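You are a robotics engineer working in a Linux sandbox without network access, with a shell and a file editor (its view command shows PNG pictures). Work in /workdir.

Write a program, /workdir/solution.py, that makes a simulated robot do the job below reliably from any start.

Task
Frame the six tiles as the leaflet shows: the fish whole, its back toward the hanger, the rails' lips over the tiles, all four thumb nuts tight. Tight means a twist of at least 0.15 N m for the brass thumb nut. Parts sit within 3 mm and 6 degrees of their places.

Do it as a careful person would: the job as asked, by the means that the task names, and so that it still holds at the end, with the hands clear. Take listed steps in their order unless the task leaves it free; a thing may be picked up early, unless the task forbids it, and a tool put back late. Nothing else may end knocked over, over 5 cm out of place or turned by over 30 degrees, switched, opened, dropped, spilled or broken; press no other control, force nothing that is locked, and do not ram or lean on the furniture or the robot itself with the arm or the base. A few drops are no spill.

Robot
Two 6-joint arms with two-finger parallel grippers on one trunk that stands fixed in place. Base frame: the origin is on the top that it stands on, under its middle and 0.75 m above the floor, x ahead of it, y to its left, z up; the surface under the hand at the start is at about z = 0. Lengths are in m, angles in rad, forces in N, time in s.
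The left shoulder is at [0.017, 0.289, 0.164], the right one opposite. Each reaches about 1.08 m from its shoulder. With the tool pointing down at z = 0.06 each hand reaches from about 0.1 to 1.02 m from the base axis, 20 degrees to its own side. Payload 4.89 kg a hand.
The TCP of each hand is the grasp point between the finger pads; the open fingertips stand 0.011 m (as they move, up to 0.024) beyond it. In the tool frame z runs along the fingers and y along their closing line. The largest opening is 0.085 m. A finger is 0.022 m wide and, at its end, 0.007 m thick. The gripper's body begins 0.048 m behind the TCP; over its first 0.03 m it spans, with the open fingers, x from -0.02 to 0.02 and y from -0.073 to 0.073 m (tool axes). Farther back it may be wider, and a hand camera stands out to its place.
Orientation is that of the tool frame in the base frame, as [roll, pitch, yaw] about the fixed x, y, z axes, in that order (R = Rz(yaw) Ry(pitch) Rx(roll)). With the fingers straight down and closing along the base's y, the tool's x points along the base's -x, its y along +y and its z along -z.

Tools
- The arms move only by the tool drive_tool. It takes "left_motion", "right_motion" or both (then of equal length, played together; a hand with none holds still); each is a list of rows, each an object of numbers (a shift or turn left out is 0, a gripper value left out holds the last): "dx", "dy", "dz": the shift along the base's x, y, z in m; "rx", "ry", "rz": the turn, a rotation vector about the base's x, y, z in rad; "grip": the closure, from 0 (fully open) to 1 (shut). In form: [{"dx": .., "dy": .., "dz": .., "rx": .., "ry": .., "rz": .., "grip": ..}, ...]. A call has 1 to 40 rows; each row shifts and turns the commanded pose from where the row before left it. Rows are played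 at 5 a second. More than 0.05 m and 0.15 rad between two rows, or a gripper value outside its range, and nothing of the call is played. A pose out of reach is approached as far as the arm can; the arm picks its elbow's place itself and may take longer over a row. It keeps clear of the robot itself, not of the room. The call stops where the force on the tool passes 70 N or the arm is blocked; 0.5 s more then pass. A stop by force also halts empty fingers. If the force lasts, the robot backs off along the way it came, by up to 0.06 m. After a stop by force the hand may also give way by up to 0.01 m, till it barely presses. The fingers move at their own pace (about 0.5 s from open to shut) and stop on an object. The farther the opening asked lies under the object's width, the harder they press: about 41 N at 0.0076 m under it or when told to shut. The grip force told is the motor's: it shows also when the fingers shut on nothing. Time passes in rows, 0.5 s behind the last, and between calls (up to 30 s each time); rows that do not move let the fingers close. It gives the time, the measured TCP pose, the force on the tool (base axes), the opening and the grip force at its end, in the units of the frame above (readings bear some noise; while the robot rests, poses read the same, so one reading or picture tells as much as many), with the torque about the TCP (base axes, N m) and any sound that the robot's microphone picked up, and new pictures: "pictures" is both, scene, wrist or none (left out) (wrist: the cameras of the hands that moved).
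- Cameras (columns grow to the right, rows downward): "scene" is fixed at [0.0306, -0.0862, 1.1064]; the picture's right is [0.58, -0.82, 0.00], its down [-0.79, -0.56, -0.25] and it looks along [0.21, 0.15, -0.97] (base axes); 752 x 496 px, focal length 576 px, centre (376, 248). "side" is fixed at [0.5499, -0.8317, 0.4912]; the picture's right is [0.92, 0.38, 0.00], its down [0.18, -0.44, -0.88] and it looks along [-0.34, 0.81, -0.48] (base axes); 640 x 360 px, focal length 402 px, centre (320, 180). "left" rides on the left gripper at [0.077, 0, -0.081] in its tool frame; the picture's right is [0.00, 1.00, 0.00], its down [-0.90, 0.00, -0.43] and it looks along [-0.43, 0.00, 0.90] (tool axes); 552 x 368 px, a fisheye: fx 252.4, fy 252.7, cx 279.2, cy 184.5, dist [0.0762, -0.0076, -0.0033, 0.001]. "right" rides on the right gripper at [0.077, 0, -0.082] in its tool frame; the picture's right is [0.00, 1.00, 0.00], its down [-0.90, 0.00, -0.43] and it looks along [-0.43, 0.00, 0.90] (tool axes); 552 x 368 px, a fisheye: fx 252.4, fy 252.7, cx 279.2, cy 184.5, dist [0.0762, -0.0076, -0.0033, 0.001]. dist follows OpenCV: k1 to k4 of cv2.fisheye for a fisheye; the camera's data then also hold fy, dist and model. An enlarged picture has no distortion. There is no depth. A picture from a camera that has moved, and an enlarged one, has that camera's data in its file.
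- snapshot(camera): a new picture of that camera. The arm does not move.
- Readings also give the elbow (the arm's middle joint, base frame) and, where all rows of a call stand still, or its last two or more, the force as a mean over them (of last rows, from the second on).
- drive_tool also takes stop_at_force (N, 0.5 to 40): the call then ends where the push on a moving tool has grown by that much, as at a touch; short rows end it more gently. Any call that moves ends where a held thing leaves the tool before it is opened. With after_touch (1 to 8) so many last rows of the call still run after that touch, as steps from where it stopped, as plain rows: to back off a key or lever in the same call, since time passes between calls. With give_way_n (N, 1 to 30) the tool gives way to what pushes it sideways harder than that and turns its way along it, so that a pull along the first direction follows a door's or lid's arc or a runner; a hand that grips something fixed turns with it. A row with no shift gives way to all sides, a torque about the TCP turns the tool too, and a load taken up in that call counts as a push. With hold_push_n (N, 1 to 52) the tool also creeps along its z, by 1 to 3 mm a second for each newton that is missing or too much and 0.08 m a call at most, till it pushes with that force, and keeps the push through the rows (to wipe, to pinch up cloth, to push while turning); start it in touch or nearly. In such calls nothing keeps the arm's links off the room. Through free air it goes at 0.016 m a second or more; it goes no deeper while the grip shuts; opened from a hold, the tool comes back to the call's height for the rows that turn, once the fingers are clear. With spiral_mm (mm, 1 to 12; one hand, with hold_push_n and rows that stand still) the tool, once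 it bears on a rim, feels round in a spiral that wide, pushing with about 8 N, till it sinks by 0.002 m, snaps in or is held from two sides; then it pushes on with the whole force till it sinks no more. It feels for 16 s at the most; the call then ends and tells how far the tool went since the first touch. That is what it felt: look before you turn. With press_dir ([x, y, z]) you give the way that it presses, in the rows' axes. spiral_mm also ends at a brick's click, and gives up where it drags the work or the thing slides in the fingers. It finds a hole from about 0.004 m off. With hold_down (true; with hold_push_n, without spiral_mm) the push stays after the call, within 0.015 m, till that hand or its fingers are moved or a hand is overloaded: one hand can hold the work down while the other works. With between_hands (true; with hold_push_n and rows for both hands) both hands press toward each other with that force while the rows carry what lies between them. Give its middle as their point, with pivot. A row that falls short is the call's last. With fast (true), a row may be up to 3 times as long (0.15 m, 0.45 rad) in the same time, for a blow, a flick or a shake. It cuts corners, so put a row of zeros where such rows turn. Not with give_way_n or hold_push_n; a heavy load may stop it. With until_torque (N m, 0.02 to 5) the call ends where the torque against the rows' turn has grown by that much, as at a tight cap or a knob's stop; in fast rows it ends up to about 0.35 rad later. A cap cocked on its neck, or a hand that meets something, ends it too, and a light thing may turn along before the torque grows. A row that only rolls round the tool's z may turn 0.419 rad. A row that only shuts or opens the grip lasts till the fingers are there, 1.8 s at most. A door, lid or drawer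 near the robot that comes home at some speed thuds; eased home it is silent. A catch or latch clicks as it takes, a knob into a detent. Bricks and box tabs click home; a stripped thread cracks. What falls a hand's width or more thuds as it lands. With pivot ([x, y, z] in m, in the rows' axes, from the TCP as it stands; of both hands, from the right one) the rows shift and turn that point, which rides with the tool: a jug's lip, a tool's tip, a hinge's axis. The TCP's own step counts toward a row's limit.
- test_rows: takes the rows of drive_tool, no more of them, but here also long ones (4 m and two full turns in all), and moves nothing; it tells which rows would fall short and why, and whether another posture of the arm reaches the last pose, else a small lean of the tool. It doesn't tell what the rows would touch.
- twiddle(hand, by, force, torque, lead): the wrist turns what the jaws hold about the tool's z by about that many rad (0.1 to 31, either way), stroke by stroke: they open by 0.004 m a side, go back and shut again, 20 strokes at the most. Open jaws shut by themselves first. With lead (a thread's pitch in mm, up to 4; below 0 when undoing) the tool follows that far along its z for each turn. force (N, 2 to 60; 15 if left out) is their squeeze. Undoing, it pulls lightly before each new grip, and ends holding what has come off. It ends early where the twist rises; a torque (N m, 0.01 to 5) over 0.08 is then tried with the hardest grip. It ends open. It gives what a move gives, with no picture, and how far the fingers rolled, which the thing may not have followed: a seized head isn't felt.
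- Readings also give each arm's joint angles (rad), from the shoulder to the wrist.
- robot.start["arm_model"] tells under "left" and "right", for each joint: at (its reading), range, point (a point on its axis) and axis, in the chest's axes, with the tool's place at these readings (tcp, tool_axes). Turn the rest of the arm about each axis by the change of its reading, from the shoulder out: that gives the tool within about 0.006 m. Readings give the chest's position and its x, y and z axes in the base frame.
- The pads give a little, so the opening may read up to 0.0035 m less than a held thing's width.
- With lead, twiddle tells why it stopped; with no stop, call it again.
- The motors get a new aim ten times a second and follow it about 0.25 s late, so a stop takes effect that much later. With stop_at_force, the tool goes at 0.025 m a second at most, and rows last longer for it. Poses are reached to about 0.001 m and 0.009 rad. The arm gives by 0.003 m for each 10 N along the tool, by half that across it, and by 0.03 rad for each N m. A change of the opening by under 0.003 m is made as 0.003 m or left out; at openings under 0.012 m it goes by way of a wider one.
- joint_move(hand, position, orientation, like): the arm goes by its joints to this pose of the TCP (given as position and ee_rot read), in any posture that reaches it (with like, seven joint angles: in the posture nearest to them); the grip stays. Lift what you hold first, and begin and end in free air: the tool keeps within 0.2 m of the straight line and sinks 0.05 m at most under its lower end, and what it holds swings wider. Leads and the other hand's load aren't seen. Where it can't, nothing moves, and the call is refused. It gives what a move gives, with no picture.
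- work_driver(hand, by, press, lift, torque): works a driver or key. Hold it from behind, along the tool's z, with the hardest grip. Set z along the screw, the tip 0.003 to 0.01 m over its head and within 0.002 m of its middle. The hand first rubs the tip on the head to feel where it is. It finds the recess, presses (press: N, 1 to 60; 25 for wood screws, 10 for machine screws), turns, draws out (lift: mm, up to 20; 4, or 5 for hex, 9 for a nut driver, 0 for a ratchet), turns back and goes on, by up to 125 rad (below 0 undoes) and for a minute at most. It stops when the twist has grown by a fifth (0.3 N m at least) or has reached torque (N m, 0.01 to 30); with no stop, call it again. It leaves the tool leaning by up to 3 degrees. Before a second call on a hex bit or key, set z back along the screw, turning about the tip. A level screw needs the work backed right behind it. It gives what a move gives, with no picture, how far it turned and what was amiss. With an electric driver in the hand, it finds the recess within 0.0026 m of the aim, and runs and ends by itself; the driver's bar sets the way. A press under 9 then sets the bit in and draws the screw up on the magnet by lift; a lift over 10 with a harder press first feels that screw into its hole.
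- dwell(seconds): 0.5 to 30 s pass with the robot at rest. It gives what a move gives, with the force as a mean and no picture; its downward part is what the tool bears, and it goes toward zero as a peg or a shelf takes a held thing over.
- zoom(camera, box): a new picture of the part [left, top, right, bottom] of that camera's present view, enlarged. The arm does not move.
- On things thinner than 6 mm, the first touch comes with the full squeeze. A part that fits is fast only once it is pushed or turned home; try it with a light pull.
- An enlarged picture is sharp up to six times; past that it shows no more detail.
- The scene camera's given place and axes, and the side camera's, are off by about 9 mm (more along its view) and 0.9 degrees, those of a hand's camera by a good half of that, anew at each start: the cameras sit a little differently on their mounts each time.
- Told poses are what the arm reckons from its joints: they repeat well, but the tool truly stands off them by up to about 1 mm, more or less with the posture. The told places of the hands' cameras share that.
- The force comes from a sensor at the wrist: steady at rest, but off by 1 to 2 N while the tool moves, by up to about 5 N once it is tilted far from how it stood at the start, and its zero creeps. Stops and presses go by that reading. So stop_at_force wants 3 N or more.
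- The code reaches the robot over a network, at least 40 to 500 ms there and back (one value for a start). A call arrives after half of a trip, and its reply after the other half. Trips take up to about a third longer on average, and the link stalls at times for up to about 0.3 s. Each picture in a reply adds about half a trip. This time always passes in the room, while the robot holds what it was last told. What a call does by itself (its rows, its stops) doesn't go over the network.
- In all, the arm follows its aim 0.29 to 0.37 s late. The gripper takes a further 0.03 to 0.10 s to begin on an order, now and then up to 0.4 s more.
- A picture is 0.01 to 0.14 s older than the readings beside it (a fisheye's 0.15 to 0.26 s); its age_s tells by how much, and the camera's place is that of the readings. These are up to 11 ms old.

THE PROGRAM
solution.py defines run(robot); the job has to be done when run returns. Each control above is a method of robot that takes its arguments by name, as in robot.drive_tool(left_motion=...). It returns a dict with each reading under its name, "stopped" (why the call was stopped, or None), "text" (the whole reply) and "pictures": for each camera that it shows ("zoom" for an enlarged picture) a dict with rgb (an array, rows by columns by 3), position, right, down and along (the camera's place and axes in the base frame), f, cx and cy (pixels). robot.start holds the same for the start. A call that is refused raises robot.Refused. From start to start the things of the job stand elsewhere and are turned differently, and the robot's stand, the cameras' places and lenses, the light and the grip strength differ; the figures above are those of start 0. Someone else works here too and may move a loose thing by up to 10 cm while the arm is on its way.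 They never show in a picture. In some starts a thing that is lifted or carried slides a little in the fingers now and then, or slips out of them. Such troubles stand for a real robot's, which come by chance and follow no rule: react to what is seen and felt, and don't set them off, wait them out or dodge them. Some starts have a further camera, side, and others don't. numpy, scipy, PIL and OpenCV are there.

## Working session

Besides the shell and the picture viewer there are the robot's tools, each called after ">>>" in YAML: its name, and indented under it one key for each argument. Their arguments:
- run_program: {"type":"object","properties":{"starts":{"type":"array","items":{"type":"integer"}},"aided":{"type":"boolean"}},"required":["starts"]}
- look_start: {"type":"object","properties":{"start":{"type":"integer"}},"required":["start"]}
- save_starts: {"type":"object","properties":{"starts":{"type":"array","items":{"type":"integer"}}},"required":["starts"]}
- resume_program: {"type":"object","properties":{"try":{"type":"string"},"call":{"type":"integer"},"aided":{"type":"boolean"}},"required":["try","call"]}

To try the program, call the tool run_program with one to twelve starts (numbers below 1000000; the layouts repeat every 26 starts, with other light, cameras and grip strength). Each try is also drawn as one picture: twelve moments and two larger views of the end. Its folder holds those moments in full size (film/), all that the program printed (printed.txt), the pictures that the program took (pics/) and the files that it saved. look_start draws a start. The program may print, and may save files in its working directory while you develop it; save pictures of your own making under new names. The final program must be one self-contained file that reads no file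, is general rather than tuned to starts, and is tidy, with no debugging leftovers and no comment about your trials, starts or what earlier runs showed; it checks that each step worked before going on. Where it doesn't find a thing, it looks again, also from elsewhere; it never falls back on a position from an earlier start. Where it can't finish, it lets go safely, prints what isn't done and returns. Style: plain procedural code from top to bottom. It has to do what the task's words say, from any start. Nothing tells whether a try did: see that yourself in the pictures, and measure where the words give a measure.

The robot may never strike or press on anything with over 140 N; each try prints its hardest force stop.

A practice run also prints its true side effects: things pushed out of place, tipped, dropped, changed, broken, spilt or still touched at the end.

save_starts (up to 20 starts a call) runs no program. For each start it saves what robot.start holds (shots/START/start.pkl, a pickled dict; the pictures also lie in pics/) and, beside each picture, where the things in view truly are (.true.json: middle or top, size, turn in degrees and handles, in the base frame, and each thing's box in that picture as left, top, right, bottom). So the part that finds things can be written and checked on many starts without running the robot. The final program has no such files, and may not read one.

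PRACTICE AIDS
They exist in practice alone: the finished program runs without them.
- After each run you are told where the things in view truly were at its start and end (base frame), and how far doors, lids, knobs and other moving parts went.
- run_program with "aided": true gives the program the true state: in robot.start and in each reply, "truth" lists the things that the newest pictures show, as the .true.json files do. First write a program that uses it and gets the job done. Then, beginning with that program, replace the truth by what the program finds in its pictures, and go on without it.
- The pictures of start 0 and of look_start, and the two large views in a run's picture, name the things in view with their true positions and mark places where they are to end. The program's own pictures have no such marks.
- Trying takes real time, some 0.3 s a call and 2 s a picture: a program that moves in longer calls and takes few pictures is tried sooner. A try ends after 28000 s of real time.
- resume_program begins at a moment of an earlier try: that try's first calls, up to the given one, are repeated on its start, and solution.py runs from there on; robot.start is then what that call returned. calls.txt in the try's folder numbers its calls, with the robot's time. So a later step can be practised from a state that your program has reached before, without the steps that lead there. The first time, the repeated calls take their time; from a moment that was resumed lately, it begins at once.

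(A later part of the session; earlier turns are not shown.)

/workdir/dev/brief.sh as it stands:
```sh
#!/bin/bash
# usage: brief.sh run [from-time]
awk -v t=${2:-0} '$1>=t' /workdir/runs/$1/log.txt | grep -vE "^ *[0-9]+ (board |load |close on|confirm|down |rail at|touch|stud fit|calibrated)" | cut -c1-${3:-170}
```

>>> run_program:
  starts: [125]

```text
start 125: the program ran to its end; ended at 355 s after 172 calls; force stops 0; side effects: none; picture: runs/051_start125/film.png
truly, at the start (base frame, m): picture backboard middle [0.343, 0.028, 0.019], turned -173.0 degrees; blue picture tile middle [0.093, 0.152, 0.005], turned -95.0 degrees; pink picture tile middle [0.206, 0.258, 0.005], turned 160.0 degrees; yellow picture tile middle [0.295, 0.314, 0.005], turned -152.0 degrees; green picture tile middle [0.545, 0.23, 0.005], turned 169.0 degrees; purple picture tile middle [0.294, 0.395, 0.005], turned 128.0 degrees; orange picture tile middle [0.358, 0.218, 0.005], turned -13.0 degrees; short frame rail middle [0.231, -0.173, 0.008], turned -159.0 degrees; long frame rail middle [0.484, 0.027, 0.008], turned -89.0 degrees; short frame rail middle [0.059, -0.198, 0.008], turned 10.0 degrees; long frame rail middle [0.399, -0.183, 0.008], turned 76.0 degrees; brass thumb nut middle [0.286, -0.316, 0.007], turned -108.0 degrees; brass thumb nut middle [0.352, -0.344, 0.007], turned -131.0 degrees; brass thumb nut middle [0.281, -0.439, 0.007], turned 6.0 degrees; brass thumb nut middle [0.425, -0.348, 0.007], turned -107.0 degrees; tile picture leaflet middle [0.619, -0.03, 0.133], turned -90.0 degrees
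truly, at the end (base frame, m): picture backboard middle [0.314, -0.001, 0.019], turned -174.0 degrees; blue picture tile middle [0.093, 0.152, 0.005], turned -95.0 degrees; pink picture tile middle [0.315, -0.015, 0.019], turned -174.0 degrees; yellow picture tile middle [0.295, 0.314, 0.005], turned -152.0 degrees; green picture tile middle [0.545, 0.23, 0.005], turned 169.0 degrees; purple picture tile middle [0.294, 0.395, 0.005], turned 128.0 degrees; orange picture tile middle [0.358, 0.218, 0.005], turned -13.0 degrees; short frame rail middle [0.231, -0.173, 0.008], turned -159.0 degrees; long frame rail middle [0.484, 0.027, 0.008], turned -89.0 degrees; short frame rail middle [0.059, -0.198, 0.008], turned 10.0 degrees; long frame rail middle [0.399, -0.183, 0.008], turned 76.0 degrees; brass thumb nut middle [0.286, -0.316, 0.007], turned -108.0 degrees; brass thumb nut middle [0.352, -0.344, 0.007], turned -131.0 degrees; brass thumb nut middle [0.281, -0.439, 0.007], turned 6.0 degrees; brass thumb nut middle [0.425, -0.348, 0.007], turned -107.0 degrees; steel spindle middle [0.233, 0.639, 0.041], turned 90.0 degrees
Not done: blue tile, yellow tile, purple tile, green tile, orange tile, short rail at the tail, short rail at the head, long rail at the back, long rail at the belly, thumb nut 1, thumb nut 2, thumb nut 3, thumb nut 4
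```

```bash
cd /workdir; ls runs/051_start125 runs/051_start125/pics | head -100; dev/brief.sh 051_start125 | head -120
```

```text
runs/051_start125:
D.pkl
calls.txt
film
film.png
log.txt
pics
printed.txt
solution.py
state_144.pkl
state_170.pkl

runs/051_start125/pics:
000_left.json
000_left.png
000_right.json
000_right.png
000_scene.json
000_scene.png
000_side.json
000_side.png
007_scene.json
007_scene.png
012_scene.json
012_scene.png
016_zoom.json
016_zoom.png
020_zoom.json
020_zoom.png
023_zoom.json
023_zoom.png
027_zoom.json
027_zoom.png
031_zoom.json
031_zoom.png
034_zoom.json
034_zoom.png
038_zoom.json
038_zoom.png
042_zoom.json
042_zoom.png
045_zoom.json
045_zoom.png
051_zoom.json
051_zoom.png
055_zoom.json
055_zoom.png
058_zoom.json
058_zoom.png
062_zoom.json
062_zoom.png
066_zoom.json
066_zoom.png
069_zoom.json
069_zoom.png
073_zoom.json
073_zoom.png
077_zoom.json
077_zoom.png
080_zoom.json
080_zoom.png
084_right.json
084_right.png
087_right.json
087_right.png
092_right.json
092_right.png
096_right.json
096_right.png
100_right.json
100_right.png
103_left.json
103_left.png
107_left.json
107_left.png
111_left.json
111_left.png
114_left.json
114_left.png
120_left.json
120_left.png
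123_right.json
123_right.png
127_right.json
127_right.png
130_right.json
130_right.png
134_left.json
134_left.png
137_left.json
137_left.png
142_scene.json
142_scene.png
146_scene.json
146_scene.png
150_scene.json
150_scene.png
154_scene.json
154_scene.png
158_scene.json
 294 towed [32.3, 23.9, 0.0, 0.0, 0.0, -0.7]
 294 STATE 144 pink tile real 115
 294 plan pink tile right [0.204, 0.26, 0.026, -0.341, -0.0, 0.0] [0.315, -0.015, 0.04, 0.107, -0.0, 0.0] 1 0
 346 slot pink tile [0.1, -0.5, -0.2, 0.1, 0.2, 0.1] 0.9
 346 STATE 170 blue tile real 135
 346 STATE 170 blue tile real 135
 346 STATE 170 blue tile real 135
 346 STATE 170 blue tile real 135
 346 STATE 170 blue tile real 135
 346 STATE 170 blue tile real 135
 346 STATE 170 blue tile real 135
 346 STATE 170 blue tile real 135
 346 STATE 170 blue tile real 135
 346 STATE 170 blue tile real 135
 346 STATE 170 blue tile real 135
 346 STATE 170 blue tile real 135
 346 STATE 170 blue tile real 135
 346 STATE 170 blue tile real 135
 346 STATE 170 blue tile real 135
 346 STATE 170 blue tile real 135
 346 STATE 170 blue tile real 135
 346 STATE 170 blue tile real 135
 346 STATE 170 blue tile real 135
 346 STATE 170 blue tile real 135
 346 STATE 170 blue tile real 135
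 346 STATE 170 blue tile real 135
 346 STATE 170 blue tile real 135
 346 STATE 170 blue tile real 135
 346 STATE 170 blue tile real 135
 346 STATE 170 blue tile real 135
 346 STATE 170 blue tile real 135
 346 STATE 170 blue tile real 135
 346 STATE 170 blue tile real 135
 346 STATE 170 blue tile real 135
```

```bash
cd /workdir; cat src/35_find.py; cat dev/st.py; cat tmp/a9.py
```

```text
# ---------------------------------------------------------------- finding things in a picture

def lattice(low, high, step):
    """The middles of the cells that cover a rectangle, as rows along x."""
    xs, ys = (np.arange(a + step / 2, b, step) for a, b in zip(low, high))
    return np.stack(np.meshgrid(xs, ys), axis=-1)


def colours_at(view, pose, flat, z):
    """The log colours at these points of a pose's plane, and which of the points the view shows."""
    points = moved(pose, np.concatenate([flat, np.full((*flat.shape[:-1], 1), z)], axis=-1))
    shown = seen(view, points.reshape(-1, 3)).reshape(flat.shape[:-1])
    return sample(view["log"], project(view, points)), shown


def from_above(view, area, z):
    """An area as the view shows it, redrawn from straight above: the cells' places and colours, and which are shown."""
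    coarse = lattice(*area, 0.01)
    eye = view["pose"][:3, 3]
    steep = np.linalg.norm(coarse - eye[:2], axis=-1) < eye[2] * np.tan(STEEPEST_SLANT)
    coarse = coarse[colours_at(view, np.eye(4), coarse, z)[1] & steep]
    if len(coarse) < 4:
        return None
    flat = lattice(coarse.min(axis=0) - 0.01, coarse.max(axis=0) + 0.01, GRAIN)
    points = np.dstack([flat, np.full(flat.shape[:2], z)])
    quarters = [(x * GRAIN / 4, y * GRAIN / 4, 0) for x, y in product((-1, 1), repeat=2)]
    colours = np.mean([sample(view["log"], project(view, points + quarter)) for quarter in quarters], axis=0)
    return flat, colours, colours_at(view, np.eye(4), flat, z)[1]


def best_matches(flat, field, stencils, count, spacing):
    """The scores and poses at which the stencils, one for each turn, match the field best; none closer than spacing."""
    size = max(len(stencil) for stencil in stencils.values()) // 2
    room = [fft.next_fast_len(max(n + size, 2 * size + 1)) for n in field.shape]
    spectrum = fft.fft2(field.astype(np.complex64), room)
    scores = [np.roll(fft.ifft2(spectrum * fft.fft2(stencil.astype(np.complex64), room).conj()).real, size, axis=(0, 1))
              [:len(flat), :flat.shape[1]] for stencil in stencils.values()]
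    best, turns = np.max(scores, axis=0), np.array(list(stencils))[np.argmax(scores, axis=0)]
    matches = []
    for _ in range(count):
        peak = np.unravel_index(best.argmax(), best.shape)
        matches.append((float(best[peak]), pose_at(*flat[peak], 0, turns[peak])))
        best[np.linalg.norm(flat - flat[peak], axis=-1) < spacing] = -1
    return matches


def edge_field(colours, shown):
    """Each cell's edge direction as a complex number of twice its angle, near 1 in size where the edge is clear."""
    smooth = cv2.GaussianBlur(colours, (0, 0), 0.7)
    field = ((np.gradient(smooth, axis=1) + 1j * np.gradient(smooth, axis=0)) ** 2).sum(axis=2)
    return field * cv2.erode(shown.astype(np.uint8), np.ones((3, 3))) / (np.abs(field) + 0.03 ** 2)


@cache
def outline_stencils(kind):
    """The edge field that a kind's outline makes, for each of its turns."""
    low, high = SHAPES[kind]["outline"][:, :2] @ [1, 1j]
    half = (high - low) / 2
    if kind == "nut":
        normals = np.exp(2j * np.pi * np.arange(48) / 48)
        points, turns = half.real * normals, [0.0]
    else:
        corners = [half, -half.conjugate(), -half, half.conjugate()]
        sides = [np.linspace(corners[i - 1], corners[i], int(abs(corners[i] - corners[i - 1]) / MM)) for i in range(4)]
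        points = np.concatenate(sides)
        normals = np.concatenate([np.full(len(side), 1j ** i) for i, side in enumerate(sides)])
        turns = np.arange(0, np.pi / (2 if kind == "tile" else 1), 1.5 * GRAIN / abs(half))
    size = int(abs(half) / GRAIN) + 1
    stencils = {turn: np.zeros((2 * size + 1, 2 * size + 1), complex) for turn in turns}
    for turn, stencil in stencils.items():
        cells = np.rint(points * np.exp(1j * turn) / GRAIN) + size * (1 + 1j)
        field = (normals * np.exp(1j * turn)) ** 2 / len(points)
        np.add.at(stencil, (cells.imag.astype(int), cells.real.astype(int)), field)
    return stencils


def pattern_of(face):
    """A face without its grain and without the slow shading that glare leaves on it."""
    return cv2.GaussianBlur(face, (0, 0), 1.5) - cv2.GaussianBlur(face, (0, 0), 5)


@cache
def tile_faces():
    """Each tile's face at one cell a millimetre, cut from the leaflet's picture."""
    def dots(points):
        return np.rint((np.array(points) + [72, 48]) * 8).astype(np.int32)

    picture = np.zeros((96 * 8, 144 * 8, 3), np.uint8)
    corners = {colour: (column * 48 + 48, row * 24 + 24) for colour, (column, row) in TILE_PLACES.items()}
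    for colour, (x, y) in corners.items():
        picture[8 * y:8 * (y + 48), 8 * x:8 * (x + 48)] = PAINTS[colour]
    for outline in FISH_FINS + [FISH_BACK + [(x, -y) for x, y in FISH_BACK[::-1]]]:
        cv2.fillPoly(picture, [dots(outline)], PAINTS["white"])
        cv2.polylines(picture, [dots(outline)], True, PAINTS["line"], 7)
    cv2.polylines(picture, [dots(line) for line in FISH_LINES + WEEDS], False, PAINTS["line"], 6)
    for middle, radius, paint in [(spot, 24, "spot") for spot in FISH_SPOTS] + [(FISH_EYE, 31, "line")]:
        cv2.circle(picture, dots(middle).tolist(), radius, PAINTS[paint], -1)
    for middle, radius in BUBBLES:
        cv2.circle(picture, dots(middle).tolist(), int(8 * radius), PAINTS["white"], 7)
    picture = np.log(cv2.resize(picture, (144, 96), interpolation=cv2.INTER_AREA).astype(np.float32) + 25)
    return {colour: pattern_of(picture[y + 2:y + 46, x + 2:x + 46]) for colour, (x, y) in corners.items()}


def correlation(a, b):
    a, b = a - a.mean(axis=0), b - b.mean(axis=0)
    return float((a * b).sum() / np.sqrt((a * a).sum() * (b * b).sum() + 1e-9))


def fit_flat(view, kind, pose, reach=3 * MM):
    """Refines the pose of a thing that lies flat."""
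    turn = 0.0 if kind == "nut" else reach / np.abs(SHAPES[kind]["outline"]).max()
    return fit_pose([view], SHAPES[kind], pose, [reach, reach, 0.7 * MM, 0.004, 0.004, max(turn, 1e-4)], reach, turn)


def stands_out(view, kind, pose, weights, strip):
    """How well a mix of the colours follows a part's silhouette in a strip of its plane."""
    eye, z = view["pose"][:3, 3], SHAPES[kind]["outline"][1, 2] - 2 * MM
    flat = lattice(*np.sort(strip, axis=0), MM)
    colours, shown = colours_at(view, pose, flat, z)
    points = moved(pose, np.c_[flat[shown], np.full(shown.sum(), z)])
    covered = hidden(points + 0.2 * (points - eye), eye, [(pose, SHAPES[kind])])
    return correlation(colours[shown] @ weights, 1.0 * covered) if shown.mean() > 0.3 else 0.0


def read_tile(view, pose):
    face, shown = colours_at(view, pose, lattice([-22 * MM] * 2, [22 * MM] * 2, MM), 10 * MM)
    if shown.mean() < 0.6:
        return 0.0, None, pose
    face = pattern_of(face)
    match, colour, turn = max((correlation(face[shown], np.rot90(known, -turn)[shown]), colour, turn)
                              for colour, known in tile_faces().items() for turn in range(4))
    return match, colour, pose @ pose_at(yaw=turn * np.pi / 2)


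def match_face(view, colour, poses):
    """The pose, up to 12 mm from one of these, at which the view shows this tile's piece of the picture; or None."""
    best, match = None, 0.48
    for pose in poses:
        faces, shown = colours_at(view, pose, lattice([-34 * MM] * 2, [34 * MM] * 2, MM), 10 * MM)
        for x, y in product(range(-12, 13), repeat=2):
            cut = np.s_[y + 12:y + 56, x + 12:x + 56]
            if shown[cut].mean() > 0.5:
                likeness = correlation(pattern_of(faces[cut])[shown[cut]], tile_faces()[colour][shown[cut]])
                if likeness > match:
                    best, match = pose @ pose_at(x * MM, y * MM), likeness
    return best


def read_rail(view, kind, pose):
    ways = [pose @ pose_at(yaw=turn) @ pose_at(0, -GRIPS[kind][0]) for turn in (0, np.pi)]
    pose, share = max((fit_flat(view, kind, way, 7 * MM) for way in ways), key=lambda fit: fit[1])
    end = SHAPES[kind]["outline"][1, 0]
    ends = [[(side * (end - 0.028), -0.019), (side * (end + 0.012), 0.023)] for side in (-1, 1)]
    return share * min(stands_out(view, kind, pose, [-1, -1, -1], strip) for strip in ends), None, pose


def read_nut(view, pose):
    rings = np.array([circle(radius, 16)[:, :2] for radius in (1.2 * MM, 7 * MM)])
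    hole, face = colours_at(view, pose, rings, 14 * MM)[0].mean(axis=(1, 2))
    return stands_out(view, "nut", pose, [0, 1, -1], [[-0.022] * 2, [0.022] * 2]) * (face - hole > 0.1), None, pose


def read_part(view, kind, pose):
    """Judges what lies at a matched outline: how like that kind it is, its colour, and its pose the right way round."""
    if "rail" in kind:
        return read_rail(view, kind, pose)
    pose = fit_flat(view, kind, pose)[0]
    return read_tile(view, pose) if kind == "tile" else read_nut(view, pose)


def has_hanger(view, pose):
    """Whether there is brass where the hanger of a board at this pose would be, and none to either side of it."""
    patches = [colours_at(view, pose, lattice((x - 0.007, 0.078), (x + 0.007, 0.09), MM), 0.01)
               for x in (0, -0.035, 0.035)]
    brass = [np.median(colours @ [0, 1, -1]) for colours, _ in patches]
    return patches[0][1].mean() > 0.5 and brass[0] - np.median(brass[1:]) > 0.15 and brass[0] > max(brass[1:]) + 0.05


def same_way_round(pose):
    """A board's pose, turned by half a turn if that brings it nearer to the one last known."""
    return pose @ pose_at(yaw=np.pi * (abs(yaw_of(inv(cell["board"]) @ pose)) > np.pi / 2))


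def find_board(view, area, certainty):
    """The board's pose, by its outline and its brass hanger, or None."""
    plan = from_above(view, area, BOARD_TOP)
    if plan is None:
        return None
    score, pose = best_matches(plan[0], edge_field(*plan[1:]), outline_stencils("board"), 1, 0)[0]
    if score < certainty:
        return None
    hung = [way for way in (pose, pose @ pose_at(yaw=np.pi)) if has_hanger(view, way)]
    if len(hung) == 1:
        return hung[0]
    return None if cell["board"] is None else same_way_round(pose)


def find_leaflet(view):
    """The pose of the leaflet's foot, where a pale sheet rises from the wood at the bench's far side, or None."""
    plan = from_above(view, BENCH + [(0.42, 0), (0.05, 0)], 0.0)
    if plan is None:
        return None
    (flat, colours, shown), (width, depth, height) = plan, LEAFLET
    wood = np.median(colours[shown] @ PALLOR)

    def paleness(colours, shown):
        return (np.clip(colours @ PALLOR - wood, 0, 1) - 0.5) * shown

    cells, stencils = lattice([-0.261] * 2, [0.261] * 2, GRAIN), {}
    for turn in np.radians(np.arange(-114, -65, 2)):
        x, y = np.moveaxis(cells @ pose_at(yaw=turn)[:2, :2], -1, 0)
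        sheet = (abs(x) < width / 2) & (y > 0) & (y < 0.03)
        around = (abs(x) < width / 2 + 0.04) & (abs(y) < 0.03) & ~sheet
        stencils[turn] = sheet / sheet.sum() - around / around.sum()
    score, foot = best_matches(flat, paleness(colours, shown), stencils, 1, 0)[0]
    sloping = foot @ small_move([0, 0, 0, np.arctan2(height, depth), 0, 0])
    columns = paleness(*colours_at(view, sloping, lattice((-width, 0), (width, 0.14), GRAIN), 0.0)).mean(axis=0)
    covered = np.convolve(columns, np.ones(round(width / GRAIN)), "valid")
    return foot @ pose_at(covered.argmax() * GRAIN - width / 2) if score > 0.45 else None
exec(open('/workdir/dev/data.py').read())
note=lambda *a:None
def load_state(run,n):
    fake_start(0); S=pickle.load(open(f'/workdir/runs/{run}/state_{n}.pkl','rb')); S.pop('lens'); cell.update(S)
    step=[st for st in cell['steps'] if not all(s['done'] for s in st)][0]
    return step
at={h:parking_spots(h)[0] for h in HANDS}; spot_of=lambda h:at[h]; gap_of=lambda h:0.03
def deg(s): return np.round(np.asarray(s)*[1000,1000,1000,57.3,57.3,57.3]).tolist()
import os; os.environ['OMP_NUM_THREADS']='1'
exec(open('/workdir/dev/st.py').read())
import inspect
src=open('/workdir/src/35_find.py').read(); src=src[src.index('def find_leaflet'):]
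src=src.replace("return foot @ pose_at(covered.argmax() * GRAIN - width / 2) if score > 0.3 else None","return foot @ pose_at(covered.argmax() * GRAIN - width / 2), score, covered.max()/(width/GRAIN)")
exec(src)
def job(d):
    out=[]
    fs=glob.glob(d+'/state_*.pkl')
    if not fs or not os.path.exists(d+'/D.pkl'): return out
    S=pickle.load(open(fs[0],'rb')); n=int(d.split('start')[-1])
    t=[t for t in layout(n%26) if t['kind']=='leaflet']
    vs=[v for v in run_views(d.split('/')[-1]) if v['camera']=='scene' and v['by'][0]=='scene_views']
    for v in vs[:6]:
        v=V(v)
        if v['t']<60: v['pose']=v['pose']@S['correction']['scene']
        p,s,c=find_leaflet(v)
        out.append((d.split('/')[-1],n%26,round(v['t']),'guess' in t[0],np.round(p[:2,3]*1000).tolist(),np.round((inv(t[0]['pose'])@p)[:2,3]*1000).tolist(),float(round(np.degrees(yaw_of(inv(t[0]['pose'])@p)),1)),round(float(s),2),round(float(c),2)))
    return out
from multiprocessing import Pool
with Pool(4) as P:
    for o in P.map(job,sorted(glob.glob('/workdir/runs/0[34]*_start*'))):
        for r in o: print(*r)
```

```bash
cd /workdir; cat src/55_calibrate.py; cat runs/051_start125/printed.txt; head -30 runs/051_start125/log.txt; grep -n "leaflet" src/*.py
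```

```text
# ---------------------------------------------------------------- getting bearings

def board_points(margin):
    return outline_corners(SHAPES["board"], cell["board"], margin)


def area_round(pose, reach):
    return pose[:2, 3] + [[-reach], [reach]]


def scene_views():
    """The scene camera's views with the arms parked in one way after another, as each way hides other things."""
    for number in (2, 1, 0, 3, 4):
        for hand in HANDS + HANDS[:1]:
            park(hand, parking_spots(hand)[number])
        yield look("scene")


def overview():
    """The board and the leaflet as the scene camera sees them; None for one that it doesn't find."""
    board = leaflet = None
    for view in scene_views():
        board = find_board(view, BENCH, 0.65) if board is None else board
        leaflet = find_leaflet(view) if leaflet is None else leaflet
        if board is not None and leaflet is not None:
            return levelled(fit_flat(view, "board", board)[0], 0), leaflet
    return board, leaflet


def viewing_spot(hand, place, number):
    """One of nine spots over a place, high and low and all round, if it leaves the arm ample room."""
    over = spot_at(*place[:2, 3], (0.19, 0.11)[number % 2])
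    over[3] = polar_of(hand, over)[0] + np.radians(37.5) * (number - 4)
    side = (0.055, 0.055, -0.055, -0.055)[number % 4]
    offsets = [(-0.03, side), (0.02, side), (-0.03, -side), (0.02, -side), (0, 0), (0.05, 0)]
    spots = [spot_at(*moved(pose_of(over), [x, y, 0]), over[3]) for x, y in offsets]
    return next((spot for spot in spots if clearance(hand, spot, FULL_GAP, travelling=True) > 0.02), None)


def sight_board(view):
    """The board's pose in the frame of a camera that is not yet calibrated, or None."""
    pose = find_board(view, area_round(cell["board"], 0.25), 0.4)
    if pose is None:
        return None
    for reach in (8 * MM, 3 * MM):
        pose, share = fit_pose([view], SHAPES["board"], pose, [0.01] * 3 + [0.02] * 3, reach, 0.03, WIDE_REACHES)
    return inv(view["pose"]) @ pose if share > 0.55 else None


def solve_mount(cameras, sightings):
    """The camera's correction and the board's x, y and yaw that agree best with these sightings."""
    corners = [(x, y, 0.02) for x, y in STUDS]

    def misses(x):
        gaps = [moved(camera @ small_move(x) @ sighting, corners) - moved(pose_at(x[6], x[7], 0, x[8]), corners)
                for camera, sighting in zip(cameras, sightings)]
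        return np.concatenate([np.ravel(gaps), 0.1 * x[:6]])

    guess = cameras[-1] @ sightings[-1]
    return least_squares(misses, [0] * 6 + [*guess[:2, 3], yaw_of(guess)], loss="cauchy", f_scale=2 * MM).x


def calibrate_hand(hand):
    """Finds how the hand's camera sits on its mount, and where the board lies, from views all round."""
    views, cameras, sightings = [], [], []
    for number in range(9):
        spot = viewing_spot(hand, cell["board"], number)
        if spot is None or not travel(hand, spot, FULL_GAP):
            continue
        view = look(hand, board_points(0.025 if views else 0.06))
        sighting = sight_board(view)
        if sighting is None:
            continue
        views.append(view)
        cameras.append(view["pose"] @ inv(cell["correction"][hand]))
        sightings.append(sighting)
        rough = solve_mount(cameras, sightings)
        cell["correction"][hand], cell["board"] = small_move(rough), pose_at(rough[6], rough[7], 0, rough[8])
    if len(views) < 5:
        return False
    for view, camera in zip(views, cameras):
        view["pose"] = camera @ cell["correction"][hand]

    def place(x, view):
        return view["pose"] @ inv(small_move(x)) @ inv(view["pose"]) @ cell["board"] @ pose_at(x[6], x[7], 0, x[8])

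    x, share = fit_edges(views, SHAPES["board"], place, [0.005] * 3 + [0.01] * 6)
    cell["correction"][hand] = cell["correction"][hand] @ small_move(x)
    cell["board"] = cell["board"] @ pose_at(x[6], x[7], 0, x[8])
    note("calibrated", hand, len(views), share)
    return share > 0.55


def get_bearings():
    """Finds the board and the leaflet and calibrates the cameras on the board. Tells whether a hand can work."""
    for hand in HANDS:
        start = spot_of(hand)
        move(hand, np.array([min(start[0], DRAWN_BACK), *start[1:]]))
    for _ in range(3):
        board, leaflet = overview()
        if board is None:
            continue
        cell["board"], cell["leaflet"] = board, None if leaflet is None else pose_at(-SCENE_ERROR) @ leaflet
        cell["hands"] += [hand for hand in HANDS if hand not in cell["hands"] and calibrate_hand(hand)]
        if len(cell["hands"]) == 2 and apart(cell["board"], board) < 2 * SCENE_ERROR:
            break
    if not cell["hands"] or board is None:
        return False
    shift, camera = cell["board"] @ inv(same_way_round(board)), cell["lens"]["scene"]["pose"]
    cell["correction"]["scene"] = inv(camera) @ shift @ camera
    cell["home"], cell["leaflet"] = cell["board"][:2, 3], None if leaflet is None else shift @ leaflet
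    return True
Not done: blue tile, yellow tile, purple tile, green tile, orange tile, short rail at the tail, short rail at the head, long rail at the back, long rail at the belly, thumb nut 1, thumb nut 2, thumb nut 3, thumb nut 4
  62 calibrated left 9 0.935
 108 calibrated right 9 0.926
 281 board moved [0.3, -0.8, 0.0, -0.0, -0.0, -0.1]
 281 board [340.8, 39.9, -0.0, -0.0, 0.1, -173.3] 0.977 0.961 [0.02, -0.004, -0.009]
 287 close on left [0.251, 0.067, -0.6, -2.041, 3.0, -0.593] 0.0056 34.6
 294 board moved [-1.7, -0.4, 0.3, -0.1, -0.0, -0.6]
 294 board [312.0, 11.6, 0.2, 0.0, 0.1, -173.9] 0.975 0.947 [0.008, -0.013, -0.017]
 294 towed [32.3, 23.9, 0.0, 0.0, 0.0, -0.7]
 294 STATE 144 pink tile real 115
 294 plan pink tile right [0.204, 0.26, 0.026, -0.341, -0.0, 0.0] [0.315, -0.015, 0.04, 0.107, -0.0, 0.0] 1 0
 318 confirm tile pink 0.969 [-2.1, 1.4, -0.4, 0.0, -0.0, 0.2]
 325 close on right [-0.088, -0.405, 0.24, 2.477, 0.0, -1.593] 0.048 31.3
 332 load [0.8, -0.6, -0.5, -0.0, 1.9, 0.1] 0.867 [0.786, 0.867, 0.859, 0.341, 0.562]
 332 board moved [-0.5, 1.2, 0.4, 0.1, -0.1, 0.1]
 332 board [312.6, 10.5, 0.4, -0.1, -0.2, -173.8] 0.978 0.94 [0.017, -0.011, 0.007]
 337 load [0.5, -0.6, -0.7, -0.0, 1.0, -0.0] 0.863 [0.863, 0.863, 0.394, 0.514, 0.81]
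 337 board moved [0.1, 0.1, -0.1, 0.1, -0.2, 0.0]
 337 board [312.5, 10.4, -0.1, -0.3, -0.2, -173.8] 0.97 0.939 [0.008, -0.037, -0.011]
 342 down -0.693 -0.593 [-0.176, -1.292] [-0.4, -1.2, 3.4]
 346 board moved [0.3, 0.3, -0.1, 0.0, -0.1, -0.1]
 346 board [312.3, 10.1, -0.0, -0.2, -0.1, -173.9] 0.958 0.916 [-0.003, 0.015, 0.074]
 346 slot pink tile [0.1, -0.5, -0.2, 0.1, 0.2, 0.1] 0.9
 346 STATE 170 blue tile real 135
 346 STATE 170 blue tile real 135
 346 STATE 170 blue tile real 135
 346 STATE 170 blue tile real 135
 346 STATE 170 blue tile real 135
 346 STATE 170 blue tile real 135
 346 STATE 170 blue tile real 135
 346 STATE 170 blue tile real 135
src/00_head.py:92:# The leaflet's picture, in mm from its middle with the tiles pushed together, and its colours.
src/35_find.py:85:    """Each tile's face at one cell a millimetre, cut from the leaflet's picture."""
src/35_find.py:199:def find_leaflet(view):
src/35_find.py:200:    """The pose of the leaflet's foot, where a pale sheet rises from the wood at the bench's far side, or None."""
src/40_motion.py:155:                leaflet=None, moving=False, failures=[], steps=leaflet_steps(), mislaid=None, mishap=False,
src/50_plan.py:115:def from_leaflet(balls):
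src/50_plan.py:116:    """The least gap to the leaflet's stand, a wedge under the sloping sheet, and to the wall behind it."""
src/50_plan.py:117:    if cell["leaflet"] is None:
src/50_plan.py:120:    x, y, z = moved(inv(cell["leaflet"]), balls[:, :3]).T
src/50_plan.py:125:    wall = cell["leaflet"][0, 3] + WALL_BEHIND_LEAFLET - balls[:, 0]
src/50_plan.py:144:                     from_leaflet(arm), from_other_arm(hand, arm, idle), from_outskirts(wrist_end),
src/55_calibrate.py:21:    """The board and the leaflet as the scene camera sees them; None for one that it doesn't find."""
src/55_calibrate.py:22:    board = leaflet = None
src/55_calibrate.py:25:        leaflet = find_leaflet(view) if leaflet is None else leaflet
src/55_calibrate.py:26:        if board is not None and leaflet is not None:
src/55_calibrate.py:27:            return levelled(fit_flat(view, "board", board)[0], 0), leaflet
src/55_calibrate.py:28:    return board, leaflet
src/55_calibrate.py:96:    """Finds the board and the leaflet and calibrates the cameras on the board. Tells whether a hand can work."""
src/55_calibrate.py:101:        board, leaflet = overview()
src/55_calibrate.py:104:        cell["board"], cell["leaflet"] = board, None if leaflet is None else pose_at(-SCENE_ERROR) @ leaflet
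src/55_calibrate.py:112:    cell["home"], cell["leaflet"] = cell["board"][:2, 3], None if leaflet is None else shift @ leaflet
src/60_survey.py:34:            behind_leaflet = from_leaflet(chain(pose[:3, 3], eye, 0, 40)) < 0
src/60_survey.py:35:            if behind_leaflet or hidden(moved(pose, [(0, 0, 12 * MM)]), eye, fitted())[0]:
src/70_choose.py:11:def leaflet_steps():
src/70_choose.py:12:    """The slots in the leaflet's order, in groups whose order within is free."""
src/70_choose.py:81:            if min((balls[:, 2] - balls[:, 3]).min(), from_things(balls, others), from_leaflet(balls)) > 2 * MM:
src/70_choose.py:162:        if from_things(balls, things(but=part)) > 0 and from_leaflet(balls) > 0.015:
src/80_handle.py:164:        free = sum(min(from_things(ball, others), from_leaflet(ball), 5 * MM) for ball in rim)
```

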